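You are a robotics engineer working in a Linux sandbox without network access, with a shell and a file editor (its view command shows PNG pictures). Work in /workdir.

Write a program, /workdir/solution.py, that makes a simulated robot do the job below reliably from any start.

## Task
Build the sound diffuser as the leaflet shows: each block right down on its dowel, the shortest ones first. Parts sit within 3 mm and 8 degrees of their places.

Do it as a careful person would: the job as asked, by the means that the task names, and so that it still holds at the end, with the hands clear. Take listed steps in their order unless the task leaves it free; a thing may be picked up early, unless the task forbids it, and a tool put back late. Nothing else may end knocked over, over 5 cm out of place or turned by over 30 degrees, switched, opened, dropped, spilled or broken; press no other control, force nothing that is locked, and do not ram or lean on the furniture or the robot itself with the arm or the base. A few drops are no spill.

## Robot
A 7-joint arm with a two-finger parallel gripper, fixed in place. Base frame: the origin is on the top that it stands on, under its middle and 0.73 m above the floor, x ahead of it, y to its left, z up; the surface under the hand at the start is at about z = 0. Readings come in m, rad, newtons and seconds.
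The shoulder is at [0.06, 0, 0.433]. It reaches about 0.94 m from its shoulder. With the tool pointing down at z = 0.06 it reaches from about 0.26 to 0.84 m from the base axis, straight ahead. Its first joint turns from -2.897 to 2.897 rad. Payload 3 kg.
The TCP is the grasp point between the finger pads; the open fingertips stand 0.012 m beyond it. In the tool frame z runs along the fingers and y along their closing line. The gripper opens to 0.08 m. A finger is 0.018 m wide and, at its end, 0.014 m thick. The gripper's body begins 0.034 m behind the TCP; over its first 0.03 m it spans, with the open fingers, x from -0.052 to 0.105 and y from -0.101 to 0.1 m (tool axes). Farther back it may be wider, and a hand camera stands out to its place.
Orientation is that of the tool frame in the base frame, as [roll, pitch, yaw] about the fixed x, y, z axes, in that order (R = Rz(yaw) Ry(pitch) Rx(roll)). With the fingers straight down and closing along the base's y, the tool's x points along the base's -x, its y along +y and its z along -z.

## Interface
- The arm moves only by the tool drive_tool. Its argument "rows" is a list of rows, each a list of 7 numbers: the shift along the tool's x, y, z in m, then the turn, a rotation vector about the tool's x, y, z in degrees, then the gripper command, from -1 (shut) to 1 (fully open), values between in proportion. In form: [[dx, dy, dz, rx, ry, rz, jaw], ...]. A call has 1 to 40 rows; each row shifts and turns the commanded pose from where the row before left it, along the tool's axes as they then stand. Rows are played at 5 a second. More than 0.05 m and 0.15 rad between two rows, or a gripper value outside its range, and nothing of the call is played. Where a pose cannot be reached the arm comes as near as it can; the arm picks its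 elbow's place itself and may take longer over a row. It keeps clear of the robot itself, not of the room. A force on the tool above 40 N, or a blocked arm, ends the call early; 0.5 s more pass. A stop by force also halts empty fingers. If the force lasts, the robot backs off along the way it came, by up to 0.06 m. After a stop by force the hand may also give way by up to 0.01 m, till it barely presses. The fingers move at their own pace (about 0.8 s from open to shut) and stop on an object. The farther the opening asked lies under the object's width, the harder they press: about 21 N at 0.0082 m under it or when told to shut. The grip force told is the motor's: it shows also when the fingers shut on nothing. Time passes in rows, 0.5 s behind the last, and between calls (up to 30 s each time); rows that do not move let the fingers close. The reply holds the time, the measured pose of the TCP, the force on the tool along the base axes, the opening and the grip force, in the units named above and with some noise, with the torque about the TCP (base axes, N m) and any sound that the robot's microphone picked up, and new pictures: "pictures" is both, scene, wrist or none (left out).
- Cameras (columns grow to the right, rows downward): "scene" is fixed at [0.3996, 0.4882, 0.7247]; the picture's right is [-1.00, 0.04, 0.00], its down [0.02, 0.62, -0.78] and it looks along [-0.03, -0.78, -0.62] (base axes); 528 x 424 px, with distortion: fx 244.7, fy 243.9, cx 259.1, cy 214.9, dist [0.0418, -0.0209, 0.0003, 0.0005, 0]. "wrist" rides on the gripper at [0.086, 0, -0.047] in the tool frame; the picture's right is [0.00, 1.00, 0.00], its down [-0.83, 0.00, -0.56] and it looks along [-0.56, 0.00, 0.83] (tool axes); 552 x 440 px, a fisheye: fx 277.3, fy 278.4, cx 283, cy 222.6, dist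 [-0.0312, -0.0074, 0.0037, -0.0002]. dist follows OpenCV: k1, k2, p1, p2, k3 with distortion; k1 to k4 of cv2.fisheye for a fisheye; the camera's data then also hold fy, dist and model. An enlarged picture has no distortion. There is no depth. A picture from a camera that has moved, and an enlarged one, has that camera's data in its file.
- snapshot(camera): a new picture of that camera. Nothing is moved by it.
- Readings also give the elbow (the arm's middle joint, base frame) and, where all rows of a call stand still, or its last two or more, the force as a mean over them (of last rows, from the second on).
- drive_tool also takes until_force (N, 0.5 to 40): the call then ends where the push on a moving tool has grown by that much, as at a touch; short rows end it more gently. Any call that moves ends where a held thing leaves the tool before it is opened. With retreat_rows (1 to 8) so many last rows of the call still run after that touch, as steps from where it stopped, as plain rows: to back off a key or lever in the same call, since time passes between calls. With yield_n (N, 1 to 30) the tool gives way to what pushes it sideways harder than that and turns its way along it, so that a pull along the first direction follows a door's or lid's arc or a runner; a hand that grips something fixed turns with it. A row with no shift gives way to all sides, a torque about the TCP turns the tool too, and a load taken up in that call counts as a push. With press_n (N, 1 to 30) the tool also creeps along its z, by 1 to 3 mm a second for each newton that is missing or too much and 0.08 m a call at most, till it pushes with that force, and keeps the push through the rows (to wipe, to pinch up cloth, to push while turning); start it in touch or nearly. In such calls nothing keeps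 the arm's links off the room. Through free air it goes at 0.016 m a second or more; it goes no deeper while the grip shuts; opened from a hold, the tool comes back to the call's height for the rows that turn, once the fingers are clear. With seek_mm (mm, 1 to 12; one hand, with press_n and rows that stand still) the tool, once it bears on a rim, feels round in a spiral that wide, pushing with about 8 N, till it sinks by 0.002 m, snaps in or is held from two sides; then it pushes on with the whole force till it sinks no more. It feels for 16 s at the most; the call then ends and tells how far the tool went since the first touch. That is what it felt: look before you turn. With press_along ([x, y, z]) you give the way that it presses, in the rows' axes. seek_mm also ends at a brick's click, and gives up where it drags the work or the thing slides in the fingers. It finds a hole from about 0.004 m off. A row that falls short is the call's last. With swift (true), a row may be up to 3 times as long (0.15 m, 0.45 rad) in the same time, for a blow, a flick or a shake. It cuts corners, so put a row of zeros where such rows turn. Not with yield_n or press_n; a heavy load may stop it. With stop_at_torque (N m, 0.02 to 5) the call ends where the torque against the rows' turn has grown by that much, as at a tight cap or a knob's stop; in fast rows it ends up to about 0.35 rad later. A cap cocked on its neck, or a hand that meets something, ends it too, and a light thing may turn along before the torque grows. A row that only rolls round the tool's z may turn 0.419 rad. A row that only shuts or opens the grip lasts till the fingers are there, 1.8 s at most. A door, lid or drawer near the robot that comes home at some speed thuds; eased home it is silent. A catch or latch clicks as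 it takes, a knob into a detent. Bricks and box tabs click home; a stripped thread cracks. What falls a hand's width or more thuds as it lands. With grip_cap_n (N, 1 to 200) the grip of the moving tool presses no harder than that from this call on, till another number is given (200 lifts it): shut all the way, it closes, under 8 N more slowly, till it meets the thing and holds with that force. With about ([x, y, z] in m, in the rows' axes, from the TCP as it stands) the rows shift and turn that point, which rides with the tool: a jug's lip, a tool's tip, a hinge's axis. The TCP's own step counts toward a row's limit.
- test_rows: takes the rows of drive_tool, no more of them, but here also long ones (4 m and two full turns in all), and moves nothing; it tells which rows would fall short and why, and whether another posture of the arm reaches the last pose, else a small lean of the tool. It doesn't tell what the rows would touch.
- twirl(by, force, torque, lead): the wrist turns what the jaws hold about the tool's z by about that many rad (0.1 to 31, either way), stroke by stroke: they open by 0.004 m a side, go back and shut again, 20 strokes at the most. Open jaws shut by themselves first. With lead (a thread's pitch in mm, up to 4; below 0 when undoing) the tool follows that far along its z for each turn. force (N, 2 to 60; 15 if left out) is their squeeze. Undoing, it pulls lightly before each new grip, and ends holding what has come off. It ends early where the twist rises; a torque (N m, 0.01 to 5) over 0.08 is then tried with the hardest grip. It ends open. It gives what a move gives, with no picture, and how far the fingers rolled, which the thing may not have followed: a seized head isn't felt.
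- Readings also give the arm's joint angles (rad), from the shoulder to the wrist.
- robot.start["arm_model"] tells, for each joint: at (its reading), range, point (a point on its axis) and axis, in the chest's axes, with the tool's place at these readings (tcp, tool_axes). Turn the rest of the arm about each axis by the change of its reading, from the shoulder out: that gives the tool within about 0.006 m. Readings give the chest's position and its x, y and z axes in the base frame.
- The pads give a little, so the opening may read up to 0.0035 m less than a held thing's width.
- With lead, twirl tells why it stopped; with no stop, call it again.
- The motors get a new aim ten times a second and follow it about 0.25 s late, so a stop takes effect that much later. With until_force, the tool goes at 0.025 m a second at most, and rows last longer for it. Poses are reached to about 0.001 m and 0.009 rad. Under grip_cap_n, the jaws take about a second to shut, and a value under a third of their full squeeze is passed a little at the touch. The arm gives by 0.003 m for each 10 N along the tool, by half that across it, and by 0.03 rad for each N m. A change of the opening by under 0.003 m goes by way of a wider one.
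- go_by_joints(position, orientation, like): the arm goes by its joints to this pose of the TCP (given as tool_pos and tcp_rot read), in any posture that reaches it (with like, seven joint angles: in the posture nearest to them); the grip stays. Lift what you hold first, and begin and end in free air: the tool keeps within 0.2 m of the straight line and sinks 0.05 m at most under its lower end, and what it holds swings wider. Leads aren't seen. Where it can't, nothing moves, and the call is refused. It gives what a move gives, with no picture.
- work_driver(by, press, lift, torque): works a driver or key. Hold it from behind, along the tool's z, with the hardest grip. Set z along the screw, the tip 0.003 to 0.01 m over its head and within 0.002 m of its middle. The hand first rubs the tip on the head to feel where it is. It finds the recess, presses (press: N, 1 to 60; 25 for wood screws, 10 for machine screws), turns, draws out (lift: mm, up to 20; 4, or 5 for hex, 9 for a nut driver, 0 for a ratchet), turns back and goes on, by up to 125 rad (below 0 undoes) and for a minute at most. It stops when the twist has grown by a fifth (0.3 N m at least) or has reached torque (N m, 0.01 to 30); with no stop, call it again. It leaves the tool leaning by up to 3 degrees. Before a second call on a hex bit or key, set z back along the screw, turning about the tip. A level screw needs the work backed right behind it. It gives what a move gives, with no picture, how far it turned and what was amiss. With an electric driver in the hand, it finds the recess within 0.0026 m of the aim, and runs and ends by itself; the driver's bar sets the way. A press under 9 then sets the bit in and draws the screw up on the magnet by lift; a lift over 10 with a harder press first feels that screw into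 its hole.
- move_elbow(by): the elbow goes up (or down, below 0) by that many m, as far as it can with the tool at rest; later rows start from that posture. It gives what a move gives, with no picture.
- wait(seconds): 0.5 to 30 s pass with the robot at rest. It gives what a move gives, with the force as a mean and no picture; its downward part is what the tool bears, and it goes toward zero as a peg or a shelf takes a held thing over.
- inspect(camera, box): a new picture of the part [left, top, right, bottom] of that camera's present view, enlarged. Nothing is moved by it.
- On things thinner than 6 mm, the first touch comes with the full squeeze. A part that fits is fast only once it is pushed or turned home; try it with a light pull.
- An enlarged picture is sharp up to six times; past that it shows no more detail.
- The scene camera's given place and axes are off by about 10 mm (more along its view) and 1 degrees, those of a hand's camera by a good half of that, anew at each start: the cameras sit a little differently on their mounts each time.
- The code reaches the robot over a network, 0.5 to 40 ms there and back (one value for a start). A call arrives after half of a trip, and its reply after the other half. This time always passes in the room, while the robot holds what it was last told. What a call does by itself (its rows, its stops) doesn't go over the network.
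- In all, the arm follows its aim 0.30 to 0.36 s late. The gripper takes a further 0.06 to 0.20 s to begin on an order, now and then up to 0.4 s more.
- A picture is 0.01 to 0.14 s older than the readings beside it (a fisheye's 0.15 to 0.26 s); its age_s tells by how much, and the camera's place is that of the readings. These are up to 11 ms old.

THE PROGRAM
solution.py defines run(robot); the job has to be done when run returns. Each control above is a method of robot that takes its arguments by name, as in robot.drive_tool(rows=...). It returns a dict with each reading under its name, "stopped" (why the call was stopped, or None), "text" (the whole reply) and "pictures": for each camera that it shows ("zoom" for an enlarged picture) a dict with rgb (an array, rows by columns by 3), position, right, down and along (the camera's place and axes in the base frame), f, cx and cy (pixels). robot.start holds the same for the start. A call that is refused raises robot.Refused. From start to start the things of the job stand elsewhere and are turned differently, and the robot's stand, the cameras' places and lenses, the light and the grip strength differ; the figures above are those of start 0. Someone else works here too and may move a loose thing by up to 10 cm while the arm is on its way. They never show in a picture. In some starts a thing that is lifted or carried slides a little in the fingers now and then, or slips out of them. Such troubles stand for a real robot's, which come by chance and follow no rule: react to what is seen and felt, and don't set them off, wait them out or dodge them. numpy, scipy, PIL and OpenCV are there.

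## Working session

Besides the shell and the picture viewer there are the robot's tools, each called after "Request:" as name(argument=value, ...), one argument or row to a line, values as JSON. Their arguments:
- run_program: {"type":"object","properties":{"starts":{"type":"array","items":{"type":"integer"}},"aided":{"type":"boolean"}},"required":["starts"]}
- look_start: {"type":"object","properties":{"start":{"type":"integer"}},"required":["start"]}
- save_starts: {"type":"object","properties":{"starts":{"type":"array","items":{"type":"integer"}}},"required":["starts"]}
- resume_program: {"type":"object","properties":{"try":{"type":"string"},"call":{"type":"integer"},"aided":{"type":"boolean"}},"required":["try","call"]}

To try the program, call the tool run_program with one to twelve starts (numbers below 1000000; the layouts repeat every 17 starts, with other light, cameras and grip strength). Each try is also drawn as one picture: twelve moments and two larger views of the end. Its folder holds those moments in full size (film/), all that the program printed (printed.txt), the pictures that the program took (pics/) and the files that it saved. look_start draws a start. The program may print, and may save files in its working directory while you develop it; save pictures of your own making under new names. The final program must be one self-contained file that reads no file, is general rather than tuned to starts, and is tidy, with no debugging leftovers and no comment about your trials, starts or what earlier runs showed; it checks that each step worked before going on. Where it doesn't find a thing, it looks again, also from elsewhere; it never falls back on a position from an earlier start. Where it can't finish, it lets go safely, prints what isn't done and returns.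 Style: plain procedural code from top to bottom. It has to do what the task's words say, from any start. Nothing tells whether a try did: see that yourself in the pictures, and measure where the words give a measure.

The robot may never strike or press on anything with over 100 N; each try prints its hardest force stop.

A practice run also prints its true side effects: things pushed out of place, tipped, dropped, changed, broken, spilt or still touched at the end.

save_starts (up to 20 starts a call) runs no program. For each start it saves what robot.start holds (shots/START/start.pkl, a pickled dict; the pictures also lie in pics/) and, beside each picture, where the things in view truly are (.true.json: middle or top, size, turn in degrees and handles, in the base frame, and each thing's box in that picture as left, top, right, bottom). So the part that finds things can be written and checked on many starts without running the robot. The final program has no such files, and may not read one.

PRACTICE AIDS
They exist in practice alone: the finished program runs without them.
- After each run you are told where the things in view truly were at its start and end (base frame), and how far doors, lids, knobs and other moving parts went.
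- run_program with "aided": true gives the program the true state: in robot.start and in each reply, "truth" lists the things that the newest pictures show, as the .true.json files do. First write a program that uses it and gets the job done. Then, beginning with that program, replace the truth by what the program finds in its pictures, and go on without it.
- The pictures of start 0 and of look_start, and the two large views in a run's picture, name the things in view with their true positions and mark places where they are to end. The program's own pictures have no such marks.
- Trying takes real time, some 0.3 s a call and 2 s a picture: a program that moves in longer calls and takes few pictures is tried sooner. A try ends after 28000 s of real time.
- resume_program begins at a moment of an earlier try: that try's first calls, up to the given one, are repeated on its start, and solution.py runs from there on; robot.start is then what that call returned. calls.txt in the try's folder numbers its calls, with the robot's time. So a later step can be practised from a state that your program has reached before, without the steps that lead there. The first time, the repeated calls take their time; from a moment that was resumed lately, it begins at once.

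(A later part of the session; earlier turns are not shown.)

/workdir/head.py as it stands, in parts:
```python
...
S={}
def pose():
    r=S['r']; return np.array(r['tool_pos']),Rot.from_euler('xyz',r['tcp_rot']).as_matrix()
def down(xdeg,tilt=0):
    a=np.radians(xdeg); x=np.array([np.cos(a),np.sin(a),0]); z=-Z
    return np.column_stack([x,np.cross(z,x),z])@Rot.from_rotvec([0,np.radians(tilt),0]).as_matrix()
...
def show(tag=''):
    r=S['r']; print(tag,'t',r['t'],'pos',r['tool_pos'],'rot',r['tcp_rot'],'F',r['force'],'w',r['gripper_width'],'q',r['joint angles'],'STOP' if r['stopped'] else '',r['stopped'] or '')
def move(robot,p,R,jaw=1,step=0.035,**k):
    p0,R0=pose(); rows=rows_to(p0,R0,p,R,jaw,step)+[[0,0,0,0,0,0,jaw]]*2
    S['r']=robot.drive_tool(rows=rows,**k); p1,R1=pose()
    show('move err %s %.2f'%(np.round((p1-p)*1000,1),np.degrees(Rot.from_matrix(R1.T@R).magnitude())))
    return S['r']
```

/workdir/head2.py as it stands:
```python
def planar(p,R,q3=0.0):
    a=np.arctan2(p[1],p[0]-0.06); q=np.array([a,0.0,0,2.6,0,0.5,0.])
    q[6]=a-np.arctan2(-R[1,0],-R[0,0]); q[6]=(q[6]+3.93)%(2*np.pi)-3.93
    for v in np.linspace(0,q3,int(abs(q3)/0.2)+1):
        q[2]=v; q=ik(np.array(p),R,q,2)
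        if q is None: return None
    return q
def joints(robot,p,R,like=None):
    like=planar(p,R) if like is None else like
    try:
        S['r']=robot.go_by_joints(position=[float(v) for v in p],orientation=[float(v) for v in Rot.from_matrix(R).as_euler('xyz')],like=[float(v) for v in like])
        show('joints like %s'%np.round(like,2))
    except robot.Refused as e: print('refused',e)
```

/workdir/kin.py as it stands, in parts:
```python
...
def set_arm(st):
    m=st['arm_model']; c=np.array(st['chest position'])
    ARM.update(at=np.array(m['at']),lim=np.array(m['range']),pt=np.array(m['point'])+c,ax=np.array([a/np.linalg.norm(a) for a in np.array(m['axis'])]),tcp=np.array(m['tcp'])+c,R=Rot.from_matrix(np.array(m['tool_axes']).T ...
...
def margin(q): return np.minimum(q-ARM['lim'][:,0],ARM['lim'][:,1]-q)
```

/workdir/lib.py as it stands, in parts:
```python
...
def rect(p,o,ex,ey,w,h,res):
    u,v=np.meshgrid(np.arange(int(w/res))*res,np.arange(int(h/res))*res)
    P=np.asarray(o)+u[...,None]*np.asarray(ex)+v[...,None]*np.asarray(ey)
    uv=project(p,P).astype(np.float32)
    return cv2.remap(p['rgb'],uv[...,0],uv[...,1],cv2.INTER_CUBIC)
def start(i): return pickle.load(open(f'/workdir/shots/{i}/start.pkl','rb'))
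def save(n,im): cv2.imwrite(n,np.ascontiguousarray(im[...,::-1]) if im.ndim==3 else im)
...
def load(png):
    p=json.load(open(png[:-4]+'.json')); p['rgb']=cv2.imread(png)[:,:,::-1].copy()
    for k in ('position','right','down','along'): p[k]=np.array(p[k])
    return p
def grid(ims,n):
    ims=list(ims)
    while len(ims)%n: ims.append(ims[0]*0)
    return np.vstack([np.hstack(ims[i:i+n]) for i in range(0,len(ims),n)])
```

View /workdir/v/a.png

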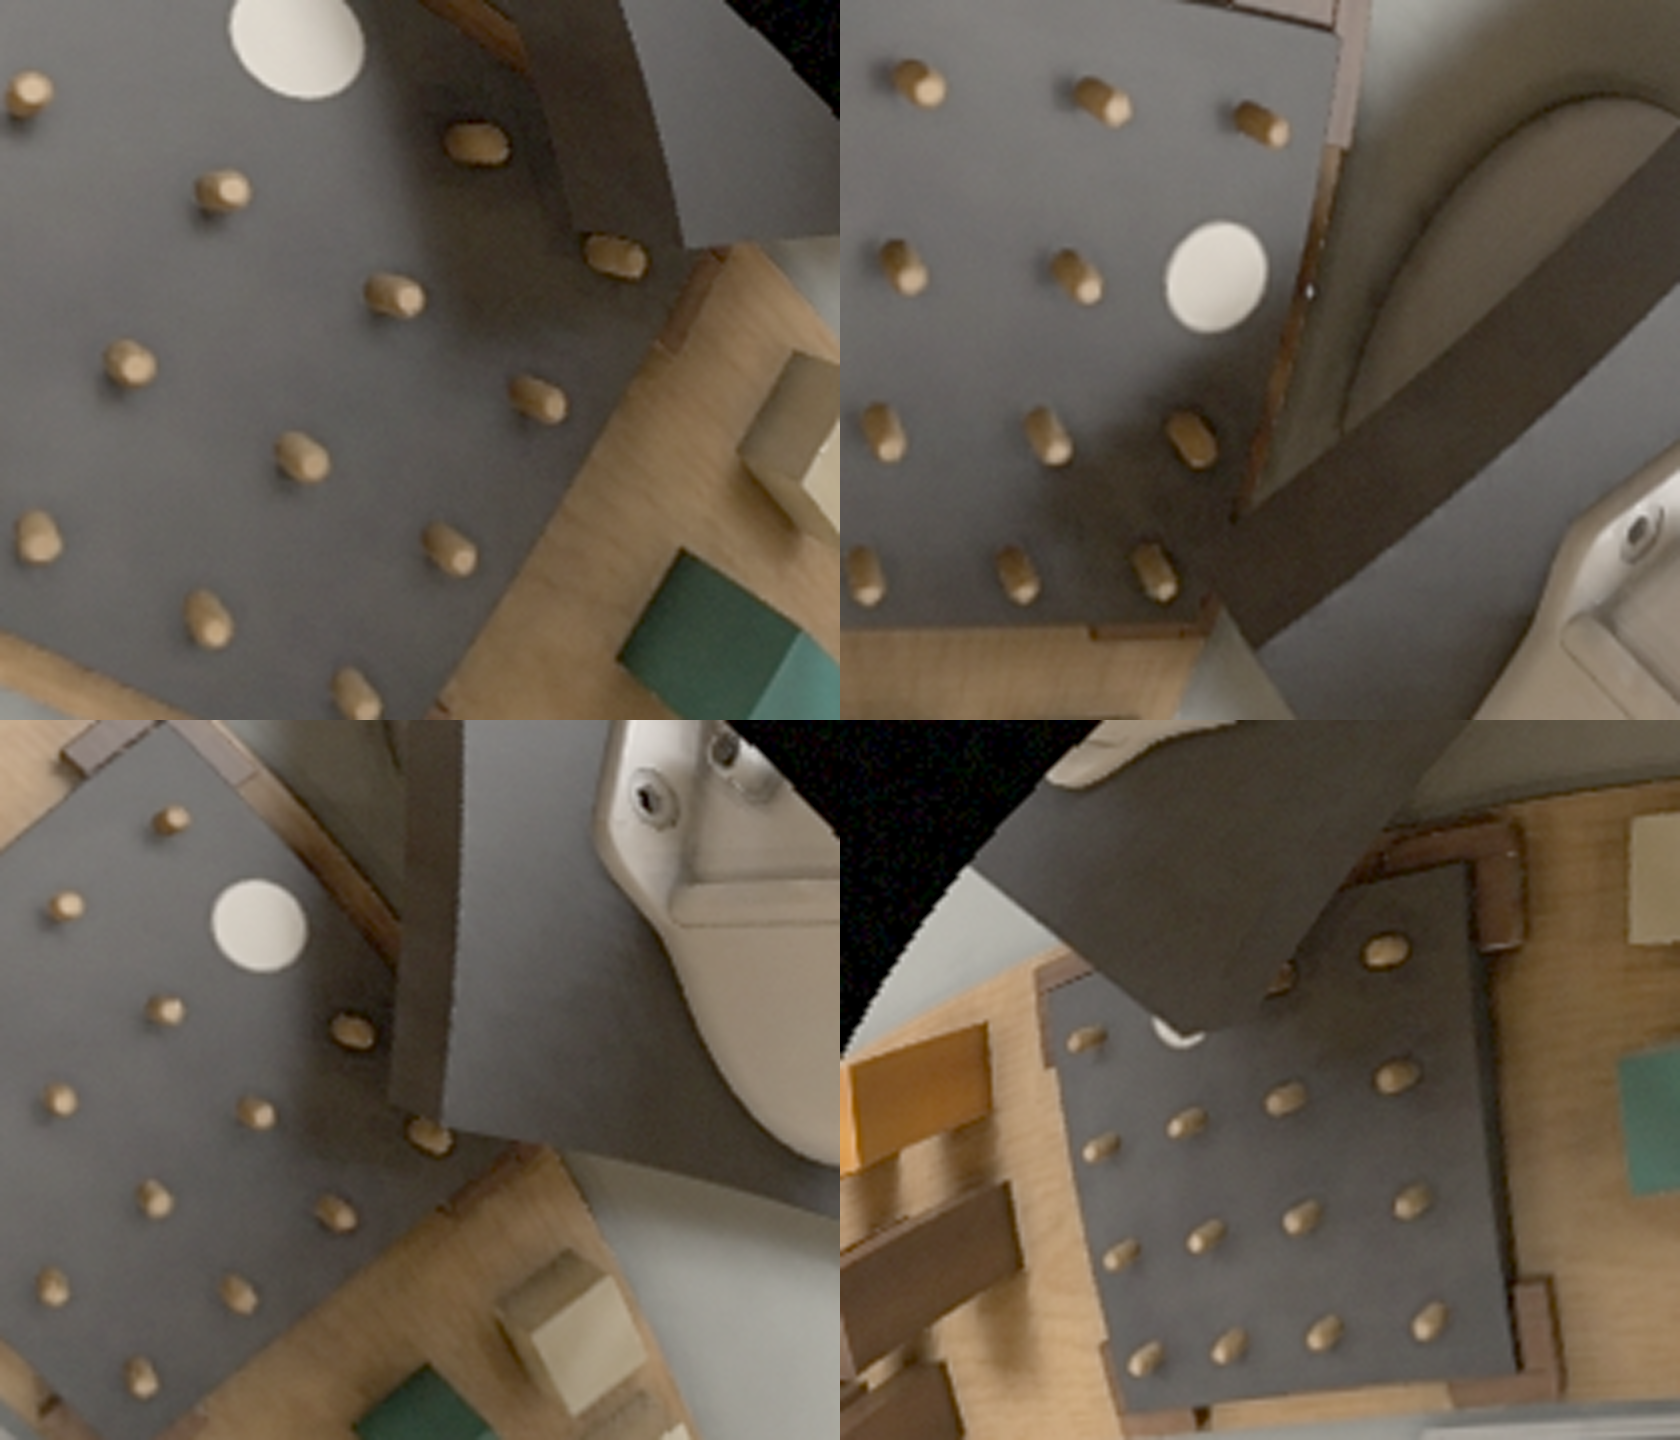

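```bash
cd /workdir; sed -i 's/int(w\/res)/int(round(w\/res))/; s/int(h\/res)/int(round(h\/res))/' lib.py; python3 - <<'E'
from lib import *
from scipy.spatial.transform import Rotation as Rot
import glob
o=pickle.load(open(glob.glob('runs/005_start0/**/grip.pkl',recursive=True)[0],'rb'))
ims=[]
for k,(pos,rot,p) in enumerate(o):
    R=Rot.from_euler('xyz',rot).as_matrix(); ex=R[:,k]; ez=R[:,2]
    im=rect(p,np.array(pos)-ex*0.15-ez*0.26,ex,ez,0.3,0.3,0.0004)
    for v in np.arange(-0.15,0.151,0.05):
        c=int((v+0.15)/0.0004); cv2.line(im,(c,0),(c,750),(0,255,0),1); cv2.putText(im,'%d'%round(v*1000),(c+2,12),0,0.5,(0,255,0))
    for v in np.arange(-0.25,0.03,0.05):
        c=int((v+0.26)/0.0004); cv2.line(im,(0,c),(750,c),(0,255,0),1); cv2.putText(im,'%d'%round(v*1000),(2,c-2),0,0.5,(0,255,0))
    ims.append(im)
w=[cv2.resize(load(f)['rgb'],(750,598)) for f in sorted(glob.glob('runs/005_start0/pics/*wrist.png'))[1:]]
save('v/a.png',np.vstack([np.hstack(ims),np.hstack(w)]))
E
```

```text
(no output)
```

View /workdir/v/a.png

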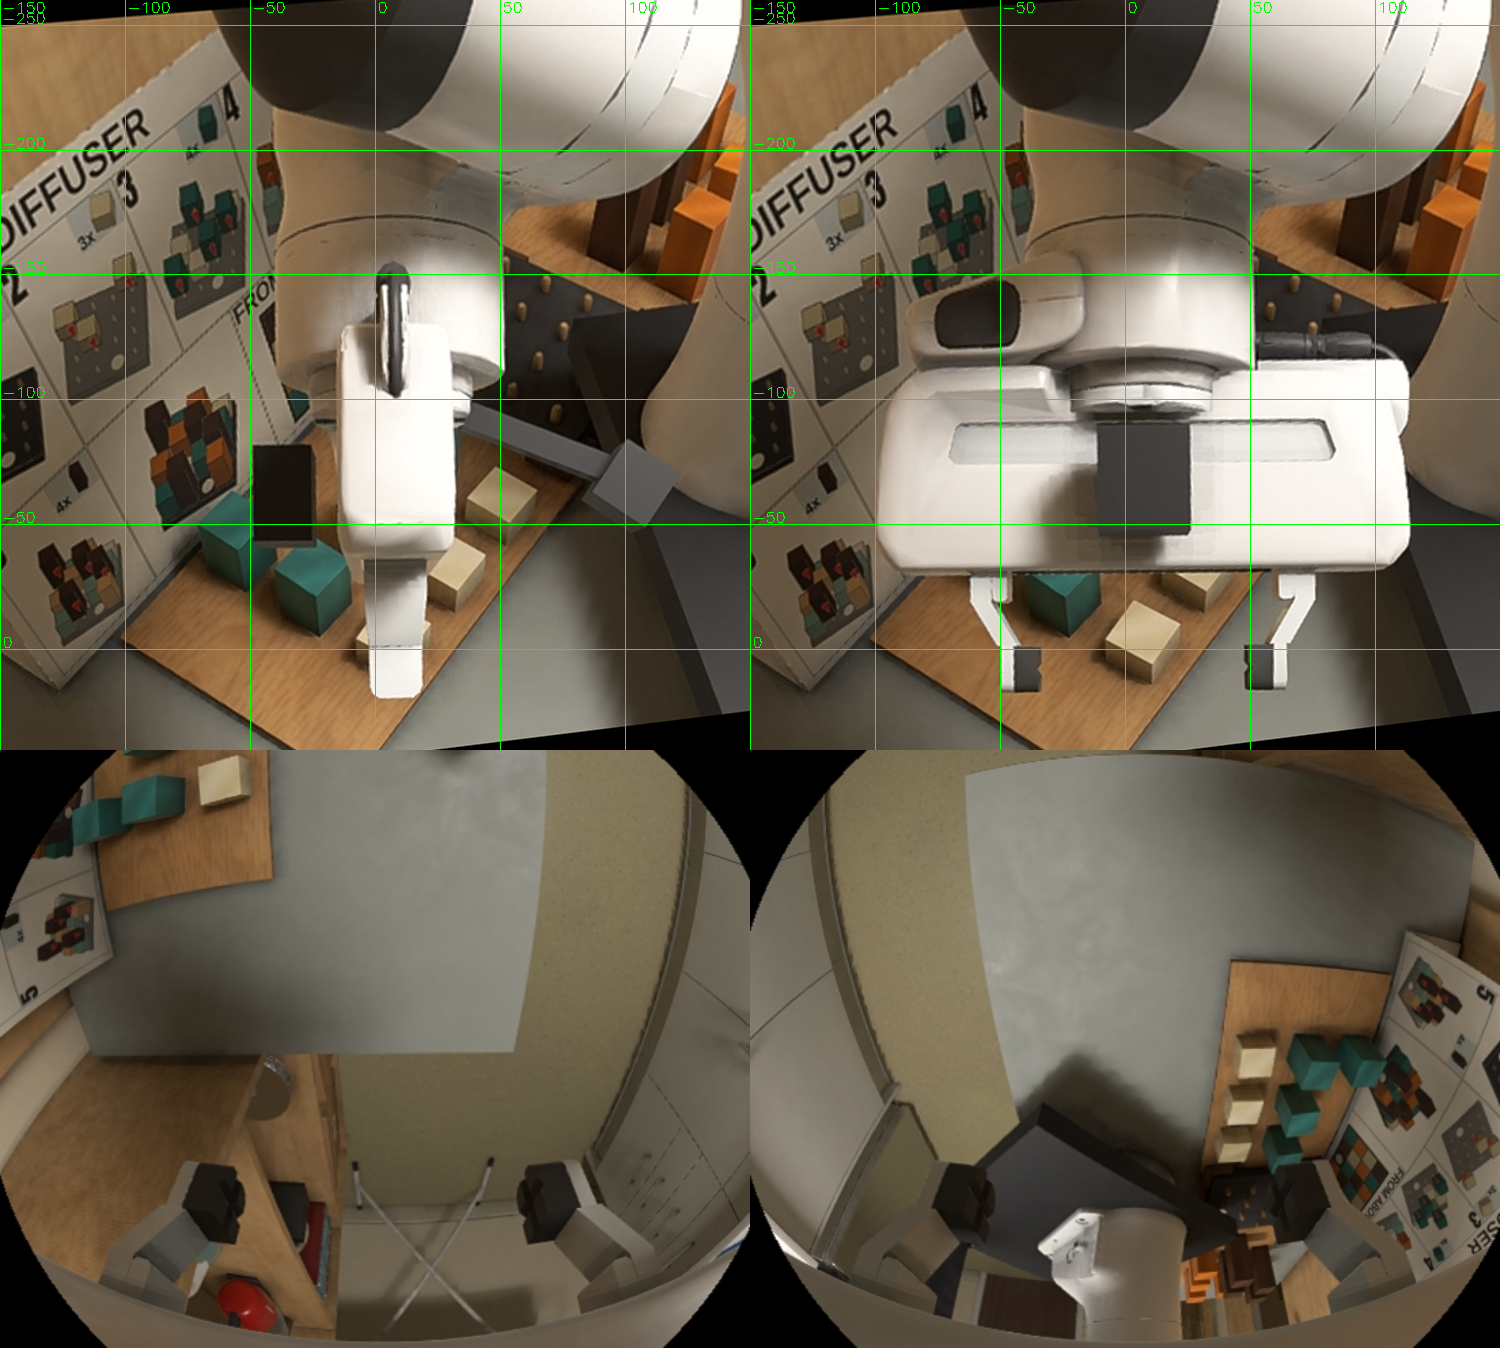

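```bash
cd /workdir; python3 - <<'E'
exec(open('head.py').read()+open('kin.py').read()+open('head2.py').read())
from lib import start
np.set_printoptions(precision=2,suppress=True,linewidth=200)
set_arm(start(0))
C=np.array([0.159,-0.185,0])
for a,t in ((270,-15),(90,15),(90,25)):
  for d in ([0,0,0.036],[0,0,0.07],[0,0,0.1],[0,-0.03,0.12],[0.0,-0.06,0.15],[0.02,-0.08,0.2]):
    q=planar(C+d,down(a,t)); print(a,t,d,q,None if q is None else margin(q).min().round(2))
E
cat head.py kin.py head2.py > solution.py; cat >> solution.py <<'E'
def tr(r):
    for t in r['truth']:
        if 'plate' in t['name'] or 'jig' in t['name']: print('   ',t['name'],t['centre'],t['yaw'],t['tilt'])
def run(robot):
    S['r']=robot.start; set_arm(robot.start)
    move(robot,(0.2,-0.27,0.36),down(150))
    C=np.array([0.159,-0.185,0])
    R=down(270,-15)
    joints(robot,C+[0.02,-0.08,0.2],R)
    move(robot,C+[0,-0.04,0.13],R,pictures='wrist')
    move(robot,C+[0,-0.005,0.07],R,pictures='wrist',until_force=5)
    r=move(robot,C+[0,0,0.0375],R,pictures='both',until_force=4); tr(r)
    S['r']=robot.drive_tool(rows=[[0,0,0,0,0,0,-1]]*3,pictures='wrist'); show('shut'); print(S['r']['text'])
    p,R=pose()
    r=move(robot,p+[0,0,0.006],R,jaw=-1,step=0.002,pictures='both',until_force=12); tr(r); print(r['text'])
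    r=move(robot,p+[0,0,0.016],R,jaw=-1,step=0.002,pictures='both',until_force=12); tr(r); print(r['text'])
E
```

```text
270 -15 [0, 0, 0.036] [-0.84  0.62  0.    2.73  1.64  0.17 -4.06] -0.41
270 -15 [0, 0, 0.07] [-0.84  0.46  0.    2.85  1.4   0.18 -3.82] -0.18
270 -15 [0, 0, 0.1] [-0.88  0.29  0.    2.96  1.08  0.19 -3.54] 0.07
270 -15 [0, -0.03, 0.12] [-1.06  0.18  0.    2.98  0.57  0.24 -3.2 ] 0.05
270 -15 [0.0, -0.06, 0.15] [-1.18  0.06  0.    2.95  0.27  0.38 -3.01] 0.08
270 -15 [0.02, -0.08, 0.2] [-1.17 -0.1   0.    2.9   0.18  0.59 -2.91] 0.13
90 15 [0, 0, 0.036] [-0.84  0.62  0.    2.73  1.64  0.17 -0.92] 0.31
90 15 [0, 0, 0.07] [-0.84  0.46  0.    2.85  1.4   0.18 -0.68] 0.19
90 15 [0, 0, 0.1] [-0.88  0.29  0.    2.96  1.08  0.19 -0.4 ] 0.07
90 15 [0, -0.03, 0.12] [-1.06  0.18  0.    2.98  0.57  0.24 -0.06] 0.05
90 15 [0.0, -0.06, 0.15] [-1.18  0.06  0.    2.95  0.27  0.38  0.13] 0.08
90 15 [0.02, -0.08, 0.2] [-1.17 -0.1   0.    2.9   0.18  0.59  0.23] 0.13
90 25 [0, 0, 0.036] [-0.97  0.59  0.    2.77  1.02  0.28 -0.44] 0.27
90 25 [0, 0, 0.07] [-1.01  0.43  0.    2.86  0.8   0.32 -0.26] 0.17
90 25 [0, 0, 0.1] [-1.06  0.28  0.    2.93  0.6   0.37 -0.1 ] 0.1
90 25 [0, -0.03, 0.12] [-1.16  0.21  0.    2.9   0.38  0.47  0.03] 0.14
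90 25 [0.0, -0.06, 0.15] [-1.23  0.12  0.    2.85  0.25  0.61  0.11] 0.19
90 25 [0.02, -0.08, 0.2] [-1.21 -0.02  0.    2.79  0.21  0.8   0.18] 0.25
```

Request:
run_program(
  starts=[0],
  aided=true,
)

```text
start 0: the program ran to its end; ended at 19 s after 8 calls; force stops 1, the hardest at 40 N; side effects: dif plate is still touched; picture: runs/006_start0/film.png
truly, at the start (base frame, m): cream diffuser block middle [0.322, 0.075, 0.024], turned -132.0 degrees; cream diffuser block middle [0.272, 0.024, 0.024], turned -136.0 degrees; cream diffuser block middle [0.221, -0.027, 0.024], turned -138.0 degrees; teal diffuser block middle [0.371, 0.027, 0.037], turned -139.0 degrees; teal diffuser block middle [0.32, -0.024, 0.037], turned -130.0 degrees; teal diffuser block middle [0.269, -0.075, 0.037], turned -133.0 degrees; teal diffuser block middle [0.419, -0.021, 0.037], turned -137.0 degrees; orange diffuser block middle [-0.109, -0.361, 0.049], turned -139.0 degrees; orange diffuser block middle [-0.049, -0.297, 0.049], turned -132.0 degrees; orange diffuser block middle [0.001, -0.246, 0.049], turned -140.0 degrees; orange diffuser block middle [-0.052, -0.396, 0.049], turned -137.0 degrees; brown diffuser block middle [-0.001, -0.345, 0.062], turned -134.0 degrees; brown diffuser block middle [0.049, -0.294, 0.062], turned -137.0 degrees; brown diffuser block middle [-0.004, -0.444, 0.062], turned -137.0 degrees; brown diffuser block middle [0.047, -0.393, 0.062], turned -137.0 degrees; sliding door middle [0.324, -0.368, 0.311], slid to 0.97 (shut 0.0, open 0.97)
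truly, at the end (base frame, m): cream diffuser block middle [0.322, 0.075, 0.024], turned -132.0 degrees; cream diffuser block middle [0.272, 0.024, 0.024], turned -136.0 degrees; cream diffuser block middle [0.221, -0.027, 0.024], turned -138.0 degrees; teal diffuser block middle [0.371, 0.027, 0.037], turned -139.0 degrees; teal diffuser block middle [0.32, -0.024, 0.037], turned -130.0 degrees; teal diffuser block middle [0.269, -0.075, 0.037], turned -133.0 degrees; teal diffuser block middle [0.419, -0.021, 0.037], turned -137.0 degrees; orange diffuser block middle [-0.109, -0.361, 0.049], turned -139.0 degrees; orange diffuser block middle [-0.049, -0.297, 0.049], turned -132.0 degrees; orange diffuser block middle [0.001, -0.246, 0.049], turned -140.0 degrees; orange diffuser block middle [-0.052, -0.396, 0.049], turned -137.0 degrees; brown diffuser block middle [-0.001, -0.345, 0.062], turned -134.0 degrees; brown diffuser block middle [0.05, -0.294, 0.062], turned -137.0 degrees; brown diffuser block middle [-0.004, -0.444, 0.062], turned -137.0 degrees; diffuser back plate middle [0.16, -0.185, 0.043], turned -135.0 degrees; diffuser jig board middle [0.159, -0.185, 0.011], turned -135.0 degrees
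truly, parts that move: sliding door slides from 0 (shut) to 970 (open) mm: 970 at the start, 970 to 970 on the way, 970 at the end
e force on the tool passed its limit at 40 N (the readings are from after the stop); the commanded pose is now the measured one
    diffuser back plate [0.159, -0.185, 0.026] -135.0 0
    diffuser jig board [0.159, -0.185, 0.011] -135.0 0
shut t 15.3 pos [0.1602, -0.185, 0.0412] rot [-3.141, 0.267, -1.574] F [-0.3, -0.9, -0.2] w 0.0642 q [-1.417, 0.627, 0.374, 2.89, 0.73, -0.138, -3.363]  
t: 15.3
tool_pos: [0.1602, -0.185, 0.0412]
tcp_rot: [-3.141, 0.267, -1.574]
force: [-0.3, -0.9, -0.2]
mean force: [-0.37, 0.56, 1.36]
ft_torque: [-0.08, -0.01, -0.01]
gripper_width: 0.0642
finger_force: 20.7
joint angles: [-1.417, 0.627, 0.374, 2.89, 0.73, -0.138, -3.363]
elbow: [0.1286, -0.2405, 0.6441]
joints allow a turn about the tool's z of: [0.524, -1.396]
chest position: [-0.0001, -0.0, 0.4331]
chest axes: [[1.0, 0.0, -0.0001], [0.0, 1.0, 0.0001], [0.0001, -0.0001, 1.0]]
stops so far: 1, the hardest at 40 N
move err [-0.3 -0.1 -1.3] 0.11 t 17.0 pos [0.1599, -0.1851, 0.0459] rot [-3.141, 0.267, -1.576] F [-1.0, -0.4, -4.2] w 0.0642 q [-1.41, 0.6, 0.372, 2.901, 0.731, -0.12, -3.358]  
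    diffuser back plate [0.16, -0.185, 0.03] -135.0 0
    diffuser jig board [0.159, -0.185, 0.011] -135.0 0
t: 17.0
tool_pos: [0.1599, -0.1851, 0.0459]
tcp_rot: [-3.141, 0.267, -1.576]
force: [-1.0, -0.4, -4.2]
mean force: [0.06, -0.24, -3.62]
ft_torque: [0.0, -0.02, -0.02]
gripper_width: 0.0642
finger_force: 21.2
joint angles: [-1.41, 0.6, 0.372, 2.901, 0.731, -0.12, -3.358]
elbow: [0.1284, -0.2324, 0.6497]
joints allow a turn about the tool's z of: [0.524, -1.396]
chest position: [-0.0001, -0.0, 0.4331]
chest axes: [[1.0, 0.0, 0.0], [0.0, 1.0, 0.0], [0.0, 0.0, 1.0]]
stops so far: 1, the hardest at 40 N
move err [ 0.3 -0.5  1.3] 0.11 t 19.4 pos [0.1605, -0.1855, 0.0585] rot [-3.141, 0.267, -1.576] F [-0.7, -0.9, -3.4] w 0.0642 q [-1.388, 0.532, 0.365, 2.927, 0.735, -0.073, -3.341]  
    diffuser back plate [0.16, -0.185, 0.043] -135.0 0
    diffuser jig board [0.159, -0.185, 0.011] -135.0 0
t: 19.4
tool_pos: [0.1605, -0.1855, 0.0585]
tcp_rot: [-3.141, 0.267, -1.576]
force: [-0.7, -0.9, -3.4]
mean force: [-0.17, -0.03, -3.69]
ft_torque: [0.0, 0.01, -0.02]
gripper_width: 0.0642
finger_force: 21.1
joint angles: [-1.388, 0.532, 0.365, 2.927, 0.735, -0.073, -3.341]
elbow: [0.13, -0.22, 0.665]
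joints allow a turn about the tool's z of: [5.934, -1.92]
chest position: [-0.0001, -0.0, 0.4331]
chest axes: [[1.0, 0.0, 0.0], [0.0, 1.0, 0.0], [0.0, 0.0, 1.0]]
stops so far: 1, the hardest at 40 N
```

```bash
cd /workdir; head -6 runs/006_start0/printed.txt | cut -c1-420; cat runs/006_start0/calls.txt; python3 - <<'E'
from lib import *
import glob
fs=sorted(glob.glob('runs/006_start0/pics/*wrist.png'))[1:]
print(fs)
save('v/a.png',grid([(255*(load(f)['rgb']/255)**0.7).astype(np.uint8) for f in fs],3))
E
```

```text
move err [ 0.4  0.4 -1.2] 0.35 t 2.1 pos [0.2004, -0.2696, 0.3588] rot [3.138, -0.004, 2.621] F [0.7, 0.2, 0.3] w 0.08 q [-1.279, -0.714, 0.208, 2.906, 0.168, 0.951, -0.7]  
joints like [-1.17 -0.1   0.    2.9   0.18  0.59 -2.91] t 6.0 pos [0.1793, -0.2648, 0.1997] rot [-3.142, 0.26, -1.569] F [0.8, 0.5, 0.5] w 0.08 q [-1.094, -0.106, -0.084, 2.906, 0.162, 0.588, -2.897]  
move err [-0.2  0.3 -0.2] 0.15 t 7.7 pos [0.1588, -0.2247, 0.1298] rot [-3.142, 0.26, -1.569] F [-0.5, 0.2, 0.0] w 0.08 q [-1.07, 0.138, -0.033, 2.983, 0.447, 0.281, -3.122]  
move err [-0.1 -0.8  1.5] 0.15 t 11.5 pos [0.1589, -0.1908, 0.0715] rot [-3.142, 0.26, -1.569] F [0.1, 0.0, 0.2] w 0.08 q [-1.344, 0.457, 0.333, 2.943, 0.759, -0.017, -3.356]  
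move err [1.3 0.  3.7] 0.36 t 13.6 pos [0.1603, -0.185, 0.0412] rot [-3.141, 0.265, -1.576] F [0.4, -0.5, 0.1] w 0.08 q [-1.421, 0.628, 0.377, 2.892, 0.73, -0.141, -3.365] STOP stopped in row 2: the force on the tool passed its limit at 40 N (the readings are from after the stop); the commanded pose is now the measured one
    diffuser back plate [0.159, -0.185, 0.026] -135.0 0
1 2.1 s drive_tool
2 6.0 s go_by_joints
3 7.7 s drive_tool
4 11.5 s drive_tool
5 13.6 s drive_tool
6 15.3 s drive_tool
7 17.0 s drive_tool
8 19.4 s drive_tool
['runs/006_start0/pics/004_wrist.png', 'runs/006_start0/pics/005_wrist.png', 'runs/006_start0/pics/007_wrist.png', 'runs/006_start0/pics/008_wrist.png', 'runs/006_start0/pics/009_wrist.png', 'runs/006_start0/pics/010_wrist.png']
```

View /workdir/v/a.png

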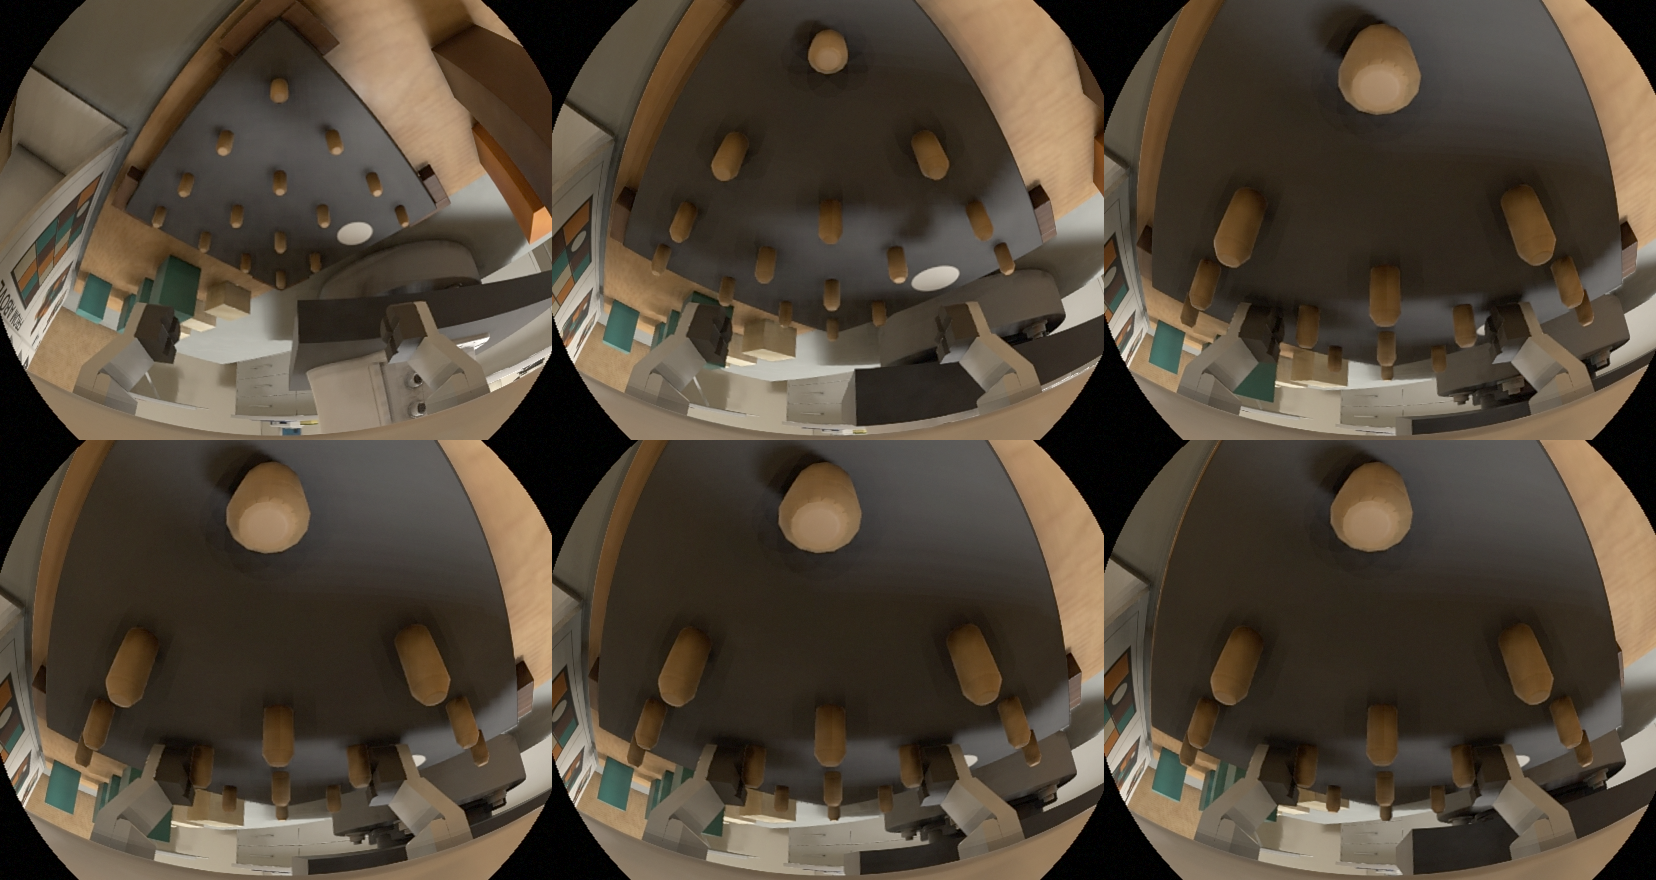

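```bash
cd /workdir; cat head.py kin.py head2.py > solution.py; cat >> solution.py <<'E'
def tr(r):
    for t in r['truth']:
        if 'plate' in t['name'] or 'jig' in t['name'] or 'leaf' in t['name']: print('   ',t['name'],t['centre'],t['yaw'],t['tilt'])
def run(robot):
    S['r']=robot.start; set_arm(robot.start)
    move(robot,(0.2,-0.27,0.36),down(150))
    C=np.array([0.159,-0.185,0])
    R=down(90,22)
    joints(robot,C+[0.02,-0.08,0.2],R)
    move(robot,C+[0,-0.03,0.12],R)
    move(robot,C+[0,0,0.06],R,step=0.01,pictures='wrist')
    move(robot,C+[0,0,0.043],R,step=0.003)
    r=move(robot,C+[0,0,0.033],R,step=0.0005,until_force=3)
    r=move(robot,C+[0,0,0.0405],R,step=0.002)
    S['r']=robot.drive_tool(rows=[[0,0,0,0,0,0,-1]]*3,pictures='wrist'); show('shut')
    p,R=pose()
    r=move(robot,p+[0,0,0.018],R,jaw=-1,step=0.003)
    r=move(robot,p+[0,0,0.036],R,jaw=-1,step=0.0005,pictures='wrist',until_force=2); tr(r)
    r=move(robot,p+[0,0,0.018],R,jaw=-1,step=0.003,pictures='wrist'); tr(r)
    def P(u,n,zb): return U*u+N*n+Z*(p[2]-0.009+zb)
    for u,n,zb,a in ((-0.035,0.26,0.027,90),(-0.035,0.27,0.027,112),(-0.04,0.287,0.027,135),(-0.04,0.287,0.115,135),(-0.03,0.27,0.12,135),(0.05,0.26,0.12,135),(0.2,0.25,0.12,180),(0.32,0.17,0.12,200),(0.42,0.03,0.1,225),(0.42,0.03,0.01,225)):
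        r=move(robot,P(u,n,zb),down(a,22),jaw=-1,step=0.008,pictures='both'); tr(r)
        if r['stopped']: return
    r=move(robot,P(0.42,0.03,-0.005),down(225,22),jaw=-1,step=0.0007,until_force=3)
    S['r']=robot.drive_tool(rows=[[0,0,0,0,0,0,1]]*3); show('open')
    r=move(robot,P(0.42,0.03,0.2),down(225,22),pictures='both'); tr(r)
E
```

```text
(no output)
```

Request:
run_program(
  starts=[0],
  aided=true,
)

```text
start 0: the program ran to its end; ended at 70 s after 24 calls; force stops 0; side effects: none; picture: runs/007_start0/film.png
truly, at the start (base frame, m): cream diffuser block middle [0.322, 0.075, 0.024], turned -132.0 degrees; cream diffuser block middle [0.272, 0.024, 0.024], turned -136.0 degrees; cream diffuser block middle [0.221, -0.027, 0.024], turned -138.0 degrees; teal diffuser block middle [0.371, 0.027, 0.037], turned -139.0 degrees; teal diffuser block middle [0.32, -0.024, 0.037], turned -130.0 degrees; teal diffuser block middle [0.269, -0.075, 0.037], turned -133.0 degrees; teal diffuser block middle [0.419, -0.021, 0.037], turned -137.0 degrees; orange diffuser block middle [-0.109, -0.361, 0.049], turned -139.0 degrees; orange diffuser block middle [-0.049, -0.297, 0.049], turned -132.0 degrees; orange diffuser block middle [0.001, -0.246, 0.049], turned -140.0 degrees; orange diffuser block middle [-0.052, -0.396, 0.049], turned -137.0 degrees; brown diffuser block middle [-0.001, -0.345, 0.062], turned -134.0 degrees; brown diffuser block middle [0.049, -0.294, 0.062], turned -137.0 degrees; brown diffuser block middle [-0.004, -0.444, 0.062], turned -137.0 degrees; brown diffuser block middle [0.047, -0.393, 0.062], turned -137.0 degrees; sliding door middle [0.324, -0.368, 0.311], slid to 0.97 (shut 0.0, open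 0.97)
truly, at the end (base frame, m): cream diffuser block middle [0.322, 0.075, 0.024], turned -132.0 degrees; cream diffuser block middle [0.272, 0.024, 0.024], turned -136.0 degrees; cream diffuser block middle [0.221, -0.027, 0.024], turned -138.0 degrees; teal diffuser block middle [0.371, 0.027, 0.037], turned -139.0 degrees; teal diffuser block middle [0.32, -0.024, 0.037], turned -130.0 degrees; teal diffuser block middle [0.269, -0.075, 0.037], turned -133.0 degrees; teal diffuser block middle [0.419, -0.021, 0.037], turned -137.0 degrees; orange diffuser block middle [-0.049, -0.297, 0.049], turned -132.0 degrees; orange diffuser block middle [0.001, -0.246, 0.049], turned -140.0 degrees; orange diffuser block middle [-0.052, -0.396, 0.049], turned -137.0 degrees; brown diffuser block middle [-0.001, -0.345, 0.062], turned -134.0 degrees; brown diffuser block middle [0.049, -0.294, 0.062], turned -138.0 degrees; brown diffuser block middle [-0.004, -0.444, 0.062], turned -137.0 degrees; brown diffuser block middle [0.047, -0.393, 0.062], turned -137.0 degrees; diffuser back plate middle [0.318, 0.276, 0.017], turned 0.0 degrees; diffuser leaflet middle [0.452, -0.129, 0.148], turned -135.0 degrees
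truly, parts that move: sliding door slides from 0 (shut) to 970 (open) mm: 970 at the start, 970 to 970 on the way, 970 at the end
74, -0.231, 0.131] -90.0 8
move err [ 0.3 -0.2  0.2] 0.36 t 39.7 pos [0.17, -0.2123, 0.1527] rot [3.14, -0.382, 2.351] F [0.3, -0.1, -2.8] w 0.0642 q [-0.649, 0.045, -0.407, 2.955, -0.161, 0.52, -0.113]  
    diffuser back plate [0.17, -0.213, 0.136] -91.0 8
move err [-0.4  1.1 -0.7] 0.16 t 43.0 pos [0.2188, -0.1474, 0.1518] rot [3.142, -0.382, 2.358] F [-0.2, 0.2, -3.3] w 0.0642 q [-0.496, 0.009, -0.253, 3.016, 0.031, 0.501, 0.003]  
    diffuser back plate [0.219, -0.148, 0.135] -90.0 8
move err [ 0.5 -0.9 -0.9] 0.57 t 48.0 pos [0.3187, -0.0363, 0.1516] rot [3.135, -0.389, 3.138] F [-0.2, -0.7, -2.9] w 0.0642 q [-0.183, 0.089, 0.052, 2.878, -0.087, 0.564, -0.044]  
    diffuser back plate [0.319, -0.036, 0.135] -46.0 8
    diffuser leaflet [0.452, -0.129, 0.148] -135.0 0
    diffuser jig board [0.159, -0.185, 0.011] -135.0 0
move err [-0.9  0.3 -0.7] 0.38 t 52.9 pos [0.3456, 0.1064, 0.1518] rot [-3.14, -0.386, -2.787] F [-0.9, -0.2, -3.3] w 0.0642 q [0.058, 0.171, 0.276, 2.745, -0.093, 0.62, 0.068]  
    diffuser back plate [0.346, 0.107, 0.135] -25.0 8
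    diffuser leaflet [0.452, -0.129, 0.148] -135.0 0
    diffuser jig board [0.159, -0.185, 0.011] -135.0 0
move err [-0.6  0.3 -1.1] 0.40 t 58.4 pos [0.3176, 0.2761, 0.1314] rot [-3.14, -0.39, -2.36] F [0.4, 0.5, -4.0] w 0.0642 q [0.353, 0.389, 0.414, 2.494, -0.251, 0.698, 0.213]  
    diffuser back plate [0.318, 0.276, 0.115] 0.0 8
    diffuser leaflet [0.452, -0.129, 0.148] -135.0 0
move err [ 0.4 -0.3  0.6] 0.13 t 61.9 pos [0.3186, 0.2755, 0.0431] rot [-3.14, -0.384, -2.355] F [0.0, -0.9, -2.6] w 0.0642 q [0.456, 0.656, 0.274, 2.398, -0.401, 0.527, 0.307]  
    diffuser back plate [0.319, 0.276, 0.026] 0.0 5
    diffuser leaflet [0.452, -0.129, 0.148] -135.0 0
move err [0.7 0.7 5.9] 0.49 t 66.0 pos [0.3189, 0.2765, 0.0334] rot [3.14, -0.377, -2.351] F [0.0, 0.9, -3.4] w 0.0642 q [0.466, 0.686, 0.26, 2.386, -0.412, 0.506, 0.312] STOP stopped in row 18: the force on the tool changed by as much as was asked; the commanded pose now lies on the row's line, as far along as the tool got
open t 67.5 pos [0.3189, 0.2765, 0.0333] rot [3.14, -0.377, -2.351] F [0.0, 0.4, 0.3] w 0.0799 q [0.466, 0.686, 0.26, 2.386, -0.412, 0.506, 0.312]  
move err [2.3 0.3 0.7] 0.21 t 69.8 pos [0.3205, 0.2761, 0.2332] rot [3.14, -0.382, -2.353] F [-0.9, -0.1, -0.2] w 0.0799 q [0.29, 0.082, 0.517, 2.522, -0.037, 0.932, 0.051]  
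    diffuser back plate [0.318, 0.276, 0.017] 0.0 0
    diffuser leaflet [0.452, -0.129, 0.148] -135.0 0
```

```bash
cd /workdir; grep -v -E "leaflet|jig" runs/007_start0/printed.txt | head -22 | sed -E 's/rot \[[^]]*\]//; s/; the commanded.*//' | cut -c1-260; python3 - <<'E'
from lib import *
import glob
fs=sorted(glob.glob('runs/007_start0/pics/*wrist.png'))[1:]
print(fs)
save('v/a.png',grid([(255*(load(f)['rgb']/255)**0.7).astype(np.uint8) for f in fs[1:9]+fs[-1:]],3))
E
```

```text
move err [ 0.5  0.6 -1.2] 0.19 t 2.2 pos [0.2005, -0.2694, 0.3588]  F [0.7, 0.2, 0.3] w 0.08 q [-1.278, -0.719, 0.206, 2.909, 0.166, 0.946, -0.698]  
joints like [-1.2  -0.05  0.    2.82  0.2   0.74  0.2 ] t 4.3 pos [0.1791, -0.265, 0.2]  F [0.8, 0.4, 0.5] w 0.08 q [-1.182, -0.052, -0.019, 2.826, 0.202, 0.738, 0.195]  
move err [ 0.2  1.3 -0.8] 0.17 t 6.0 pos [0.1592, -0.2137, 0.1192]  F [0.5, 0.4, -0.2] w 0.08 q [-1.164, 0.195, 0.024, 2.93, 0.405, 0.396, 0.024]  
move err [ 0.3 -1.4  0.1] 0.17 t 8.5 pos [0.1593, -0.1864, 0.0601]  F [0.3, 0.0, -0.1] w 0.08 q [-1.283, 0.482, 0.209, 2.892, 0.607, 0.143, -0.127]  
move err [-0.1 -0.1  0.4] 0.32 t 10.8 pos [0.1589, -0.1851, 0.0434]  F [-0.3, 0.0, -0.1] w 0.08 q [-1.316, 0.564, 0.234, 2.861, 0.62, 0.087, -0.147]  
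move err [ 0.  -0.2  8.6] 0.32 t 12.3 pos [0.159, -0.1852, 0.0416]  F [0.2, -0.3, 0.2] w 0.08 q [-1.318, 0.572, 0.234, 2.857, 0.62, 0.082, -0.148] STOP stopped in row 5: the force on the tool changed by as much as was asked
move err [-0.1 -0.7  1. ] 0.12 t 13.6 pos [0.1589, -0.1857, 0.0415]  F [0.2, 0.1, 2.8] w 0.08 q [-1.309, 0.572, 0.229, 2.857, 0.618, 0.084, -0.148]  
shut t 15.3 pos [0.1589, -0.1854, 0.0415]  F [1.8, -0.6, 5.0] w 0.0642 q [-1.312, 0.572, 0.232, 2.857, 0.618, 0.082, -0.148]  
move err [-0.5  0.1 -0.7] 0.00 t 17.6 pos [0.1584, -0.1853, 0.0588]  F [-0.3, -0.3, -3.6] w 0.0642 q [-1.285, 0.489, 0.213, 2.892, 0.613, 0.134, -0.131]  
move err [-0.3  0.1  1.6] 0.12 t 26.3 pos [0.1586, -0.1853, 0.0791]  F [-0.2, -0.5, -5.3] w 0.0642 q [-1.248, 0.386, 0.185, 2.93, 0.597, 0.199, -0.103]  
    diffuser back plate [0.159, -0.186, 0.062] -135.0 9
move err [-0.9 -0.3  0.4] 0.55 t 28.8 pos [0.158, -0.1857, 0.0599]  F [-0.8, 0.2, -3.3] w 0.0642 q [-1.262, 0.482, 0.194, 2.892, 0.607, 0.145, -0.119]  
    diffuser back plate [0.158, -0.186, 0.043] -135.0 8
move err [ 0.2 -0.2 -0.3] 0.03 t 30.6 pos [0.1593, -0.2088, 0.0592]  F [0.7, -0.7, -3.2] w 0.0642 q [-1.234, 0.478, 0.129, 2.841, 0.565, 0.202, -0.113]  
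    diffuser back plate [0.159, -0.21, 0.043] -135.0 8
move err [-0.2  0.1  0.5] 0.28 t 32.5 pos [0.166, -0.2156, 0.06]  F [0.1, -0.2, -3.9] w 0.0642 q [-1.007, 0.473, -0.037, 2.822, 0.319, 0.239, -0.178]  
    diffuser back plate [0.166, -0.216, 0.043] -113.0 8
move err [ 0.7  0.5 -0.5] 0.23 t 34.4 pos [0.1754, -0.2307, 0.059]  F [-1.0, 0.7, -3.9] w 0.0642 q [-0.794, 0.494, -0.192, 2.793, 0.079, 0.239, -0.279]  
    diffuser back plate [0.176, -0.231, 0.042] -90.0 8
move err [-1.2  0.2  0.1] 0.23 t 38.0 pos [0.1735, -0.231, 0.1476]  F [0.5, -0.2, -3.5] w 0.0642 q [-0.66, 0.103, -0.4, 2.901, -0.127, 0.518, -0.161]  
    diffuser back plate [0.174, -0.231, 0.131] -90.0 8
move err [ 0.3 -0.2  0.2] 0.36 t 39.7 pos [0.17, -0.2123, 0.1527]  F [0.3, -0.1, -2.8] w 0.0642 q [-0.649, 0.045, -0.407, 2.955, -0.161, 0.52, -0.113]  
['runs/007_start0/pics/005_wrist.png', 'runs/007_start0/pics/010_wrist.png', 'runs/007_start0/pics/013_wrist.png', 'runs/007_start0/pics/015_wrist.png', 'runs/007_start0/pics/016_wrist.png', 'runs/007_start0/pics/017_wrist.png', 'runs/007_start0/pics/018_wrist.png', 'runs/007_start0/pics/019_wrist.png', 'runs/007_start0/pics/020_wrist.png', 'runs/007_start0/pics/021_wrist.png', 'runs/007_start0/pics/022_wrist.png', 'runs/007_start0/pics/023_wrist.png', 'runs/007_start0/pics/024_wrist.png', 'runs/007_start0/pics/025_wrist.png', 'runs/007_start0/pics/029_wrist.png']
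```

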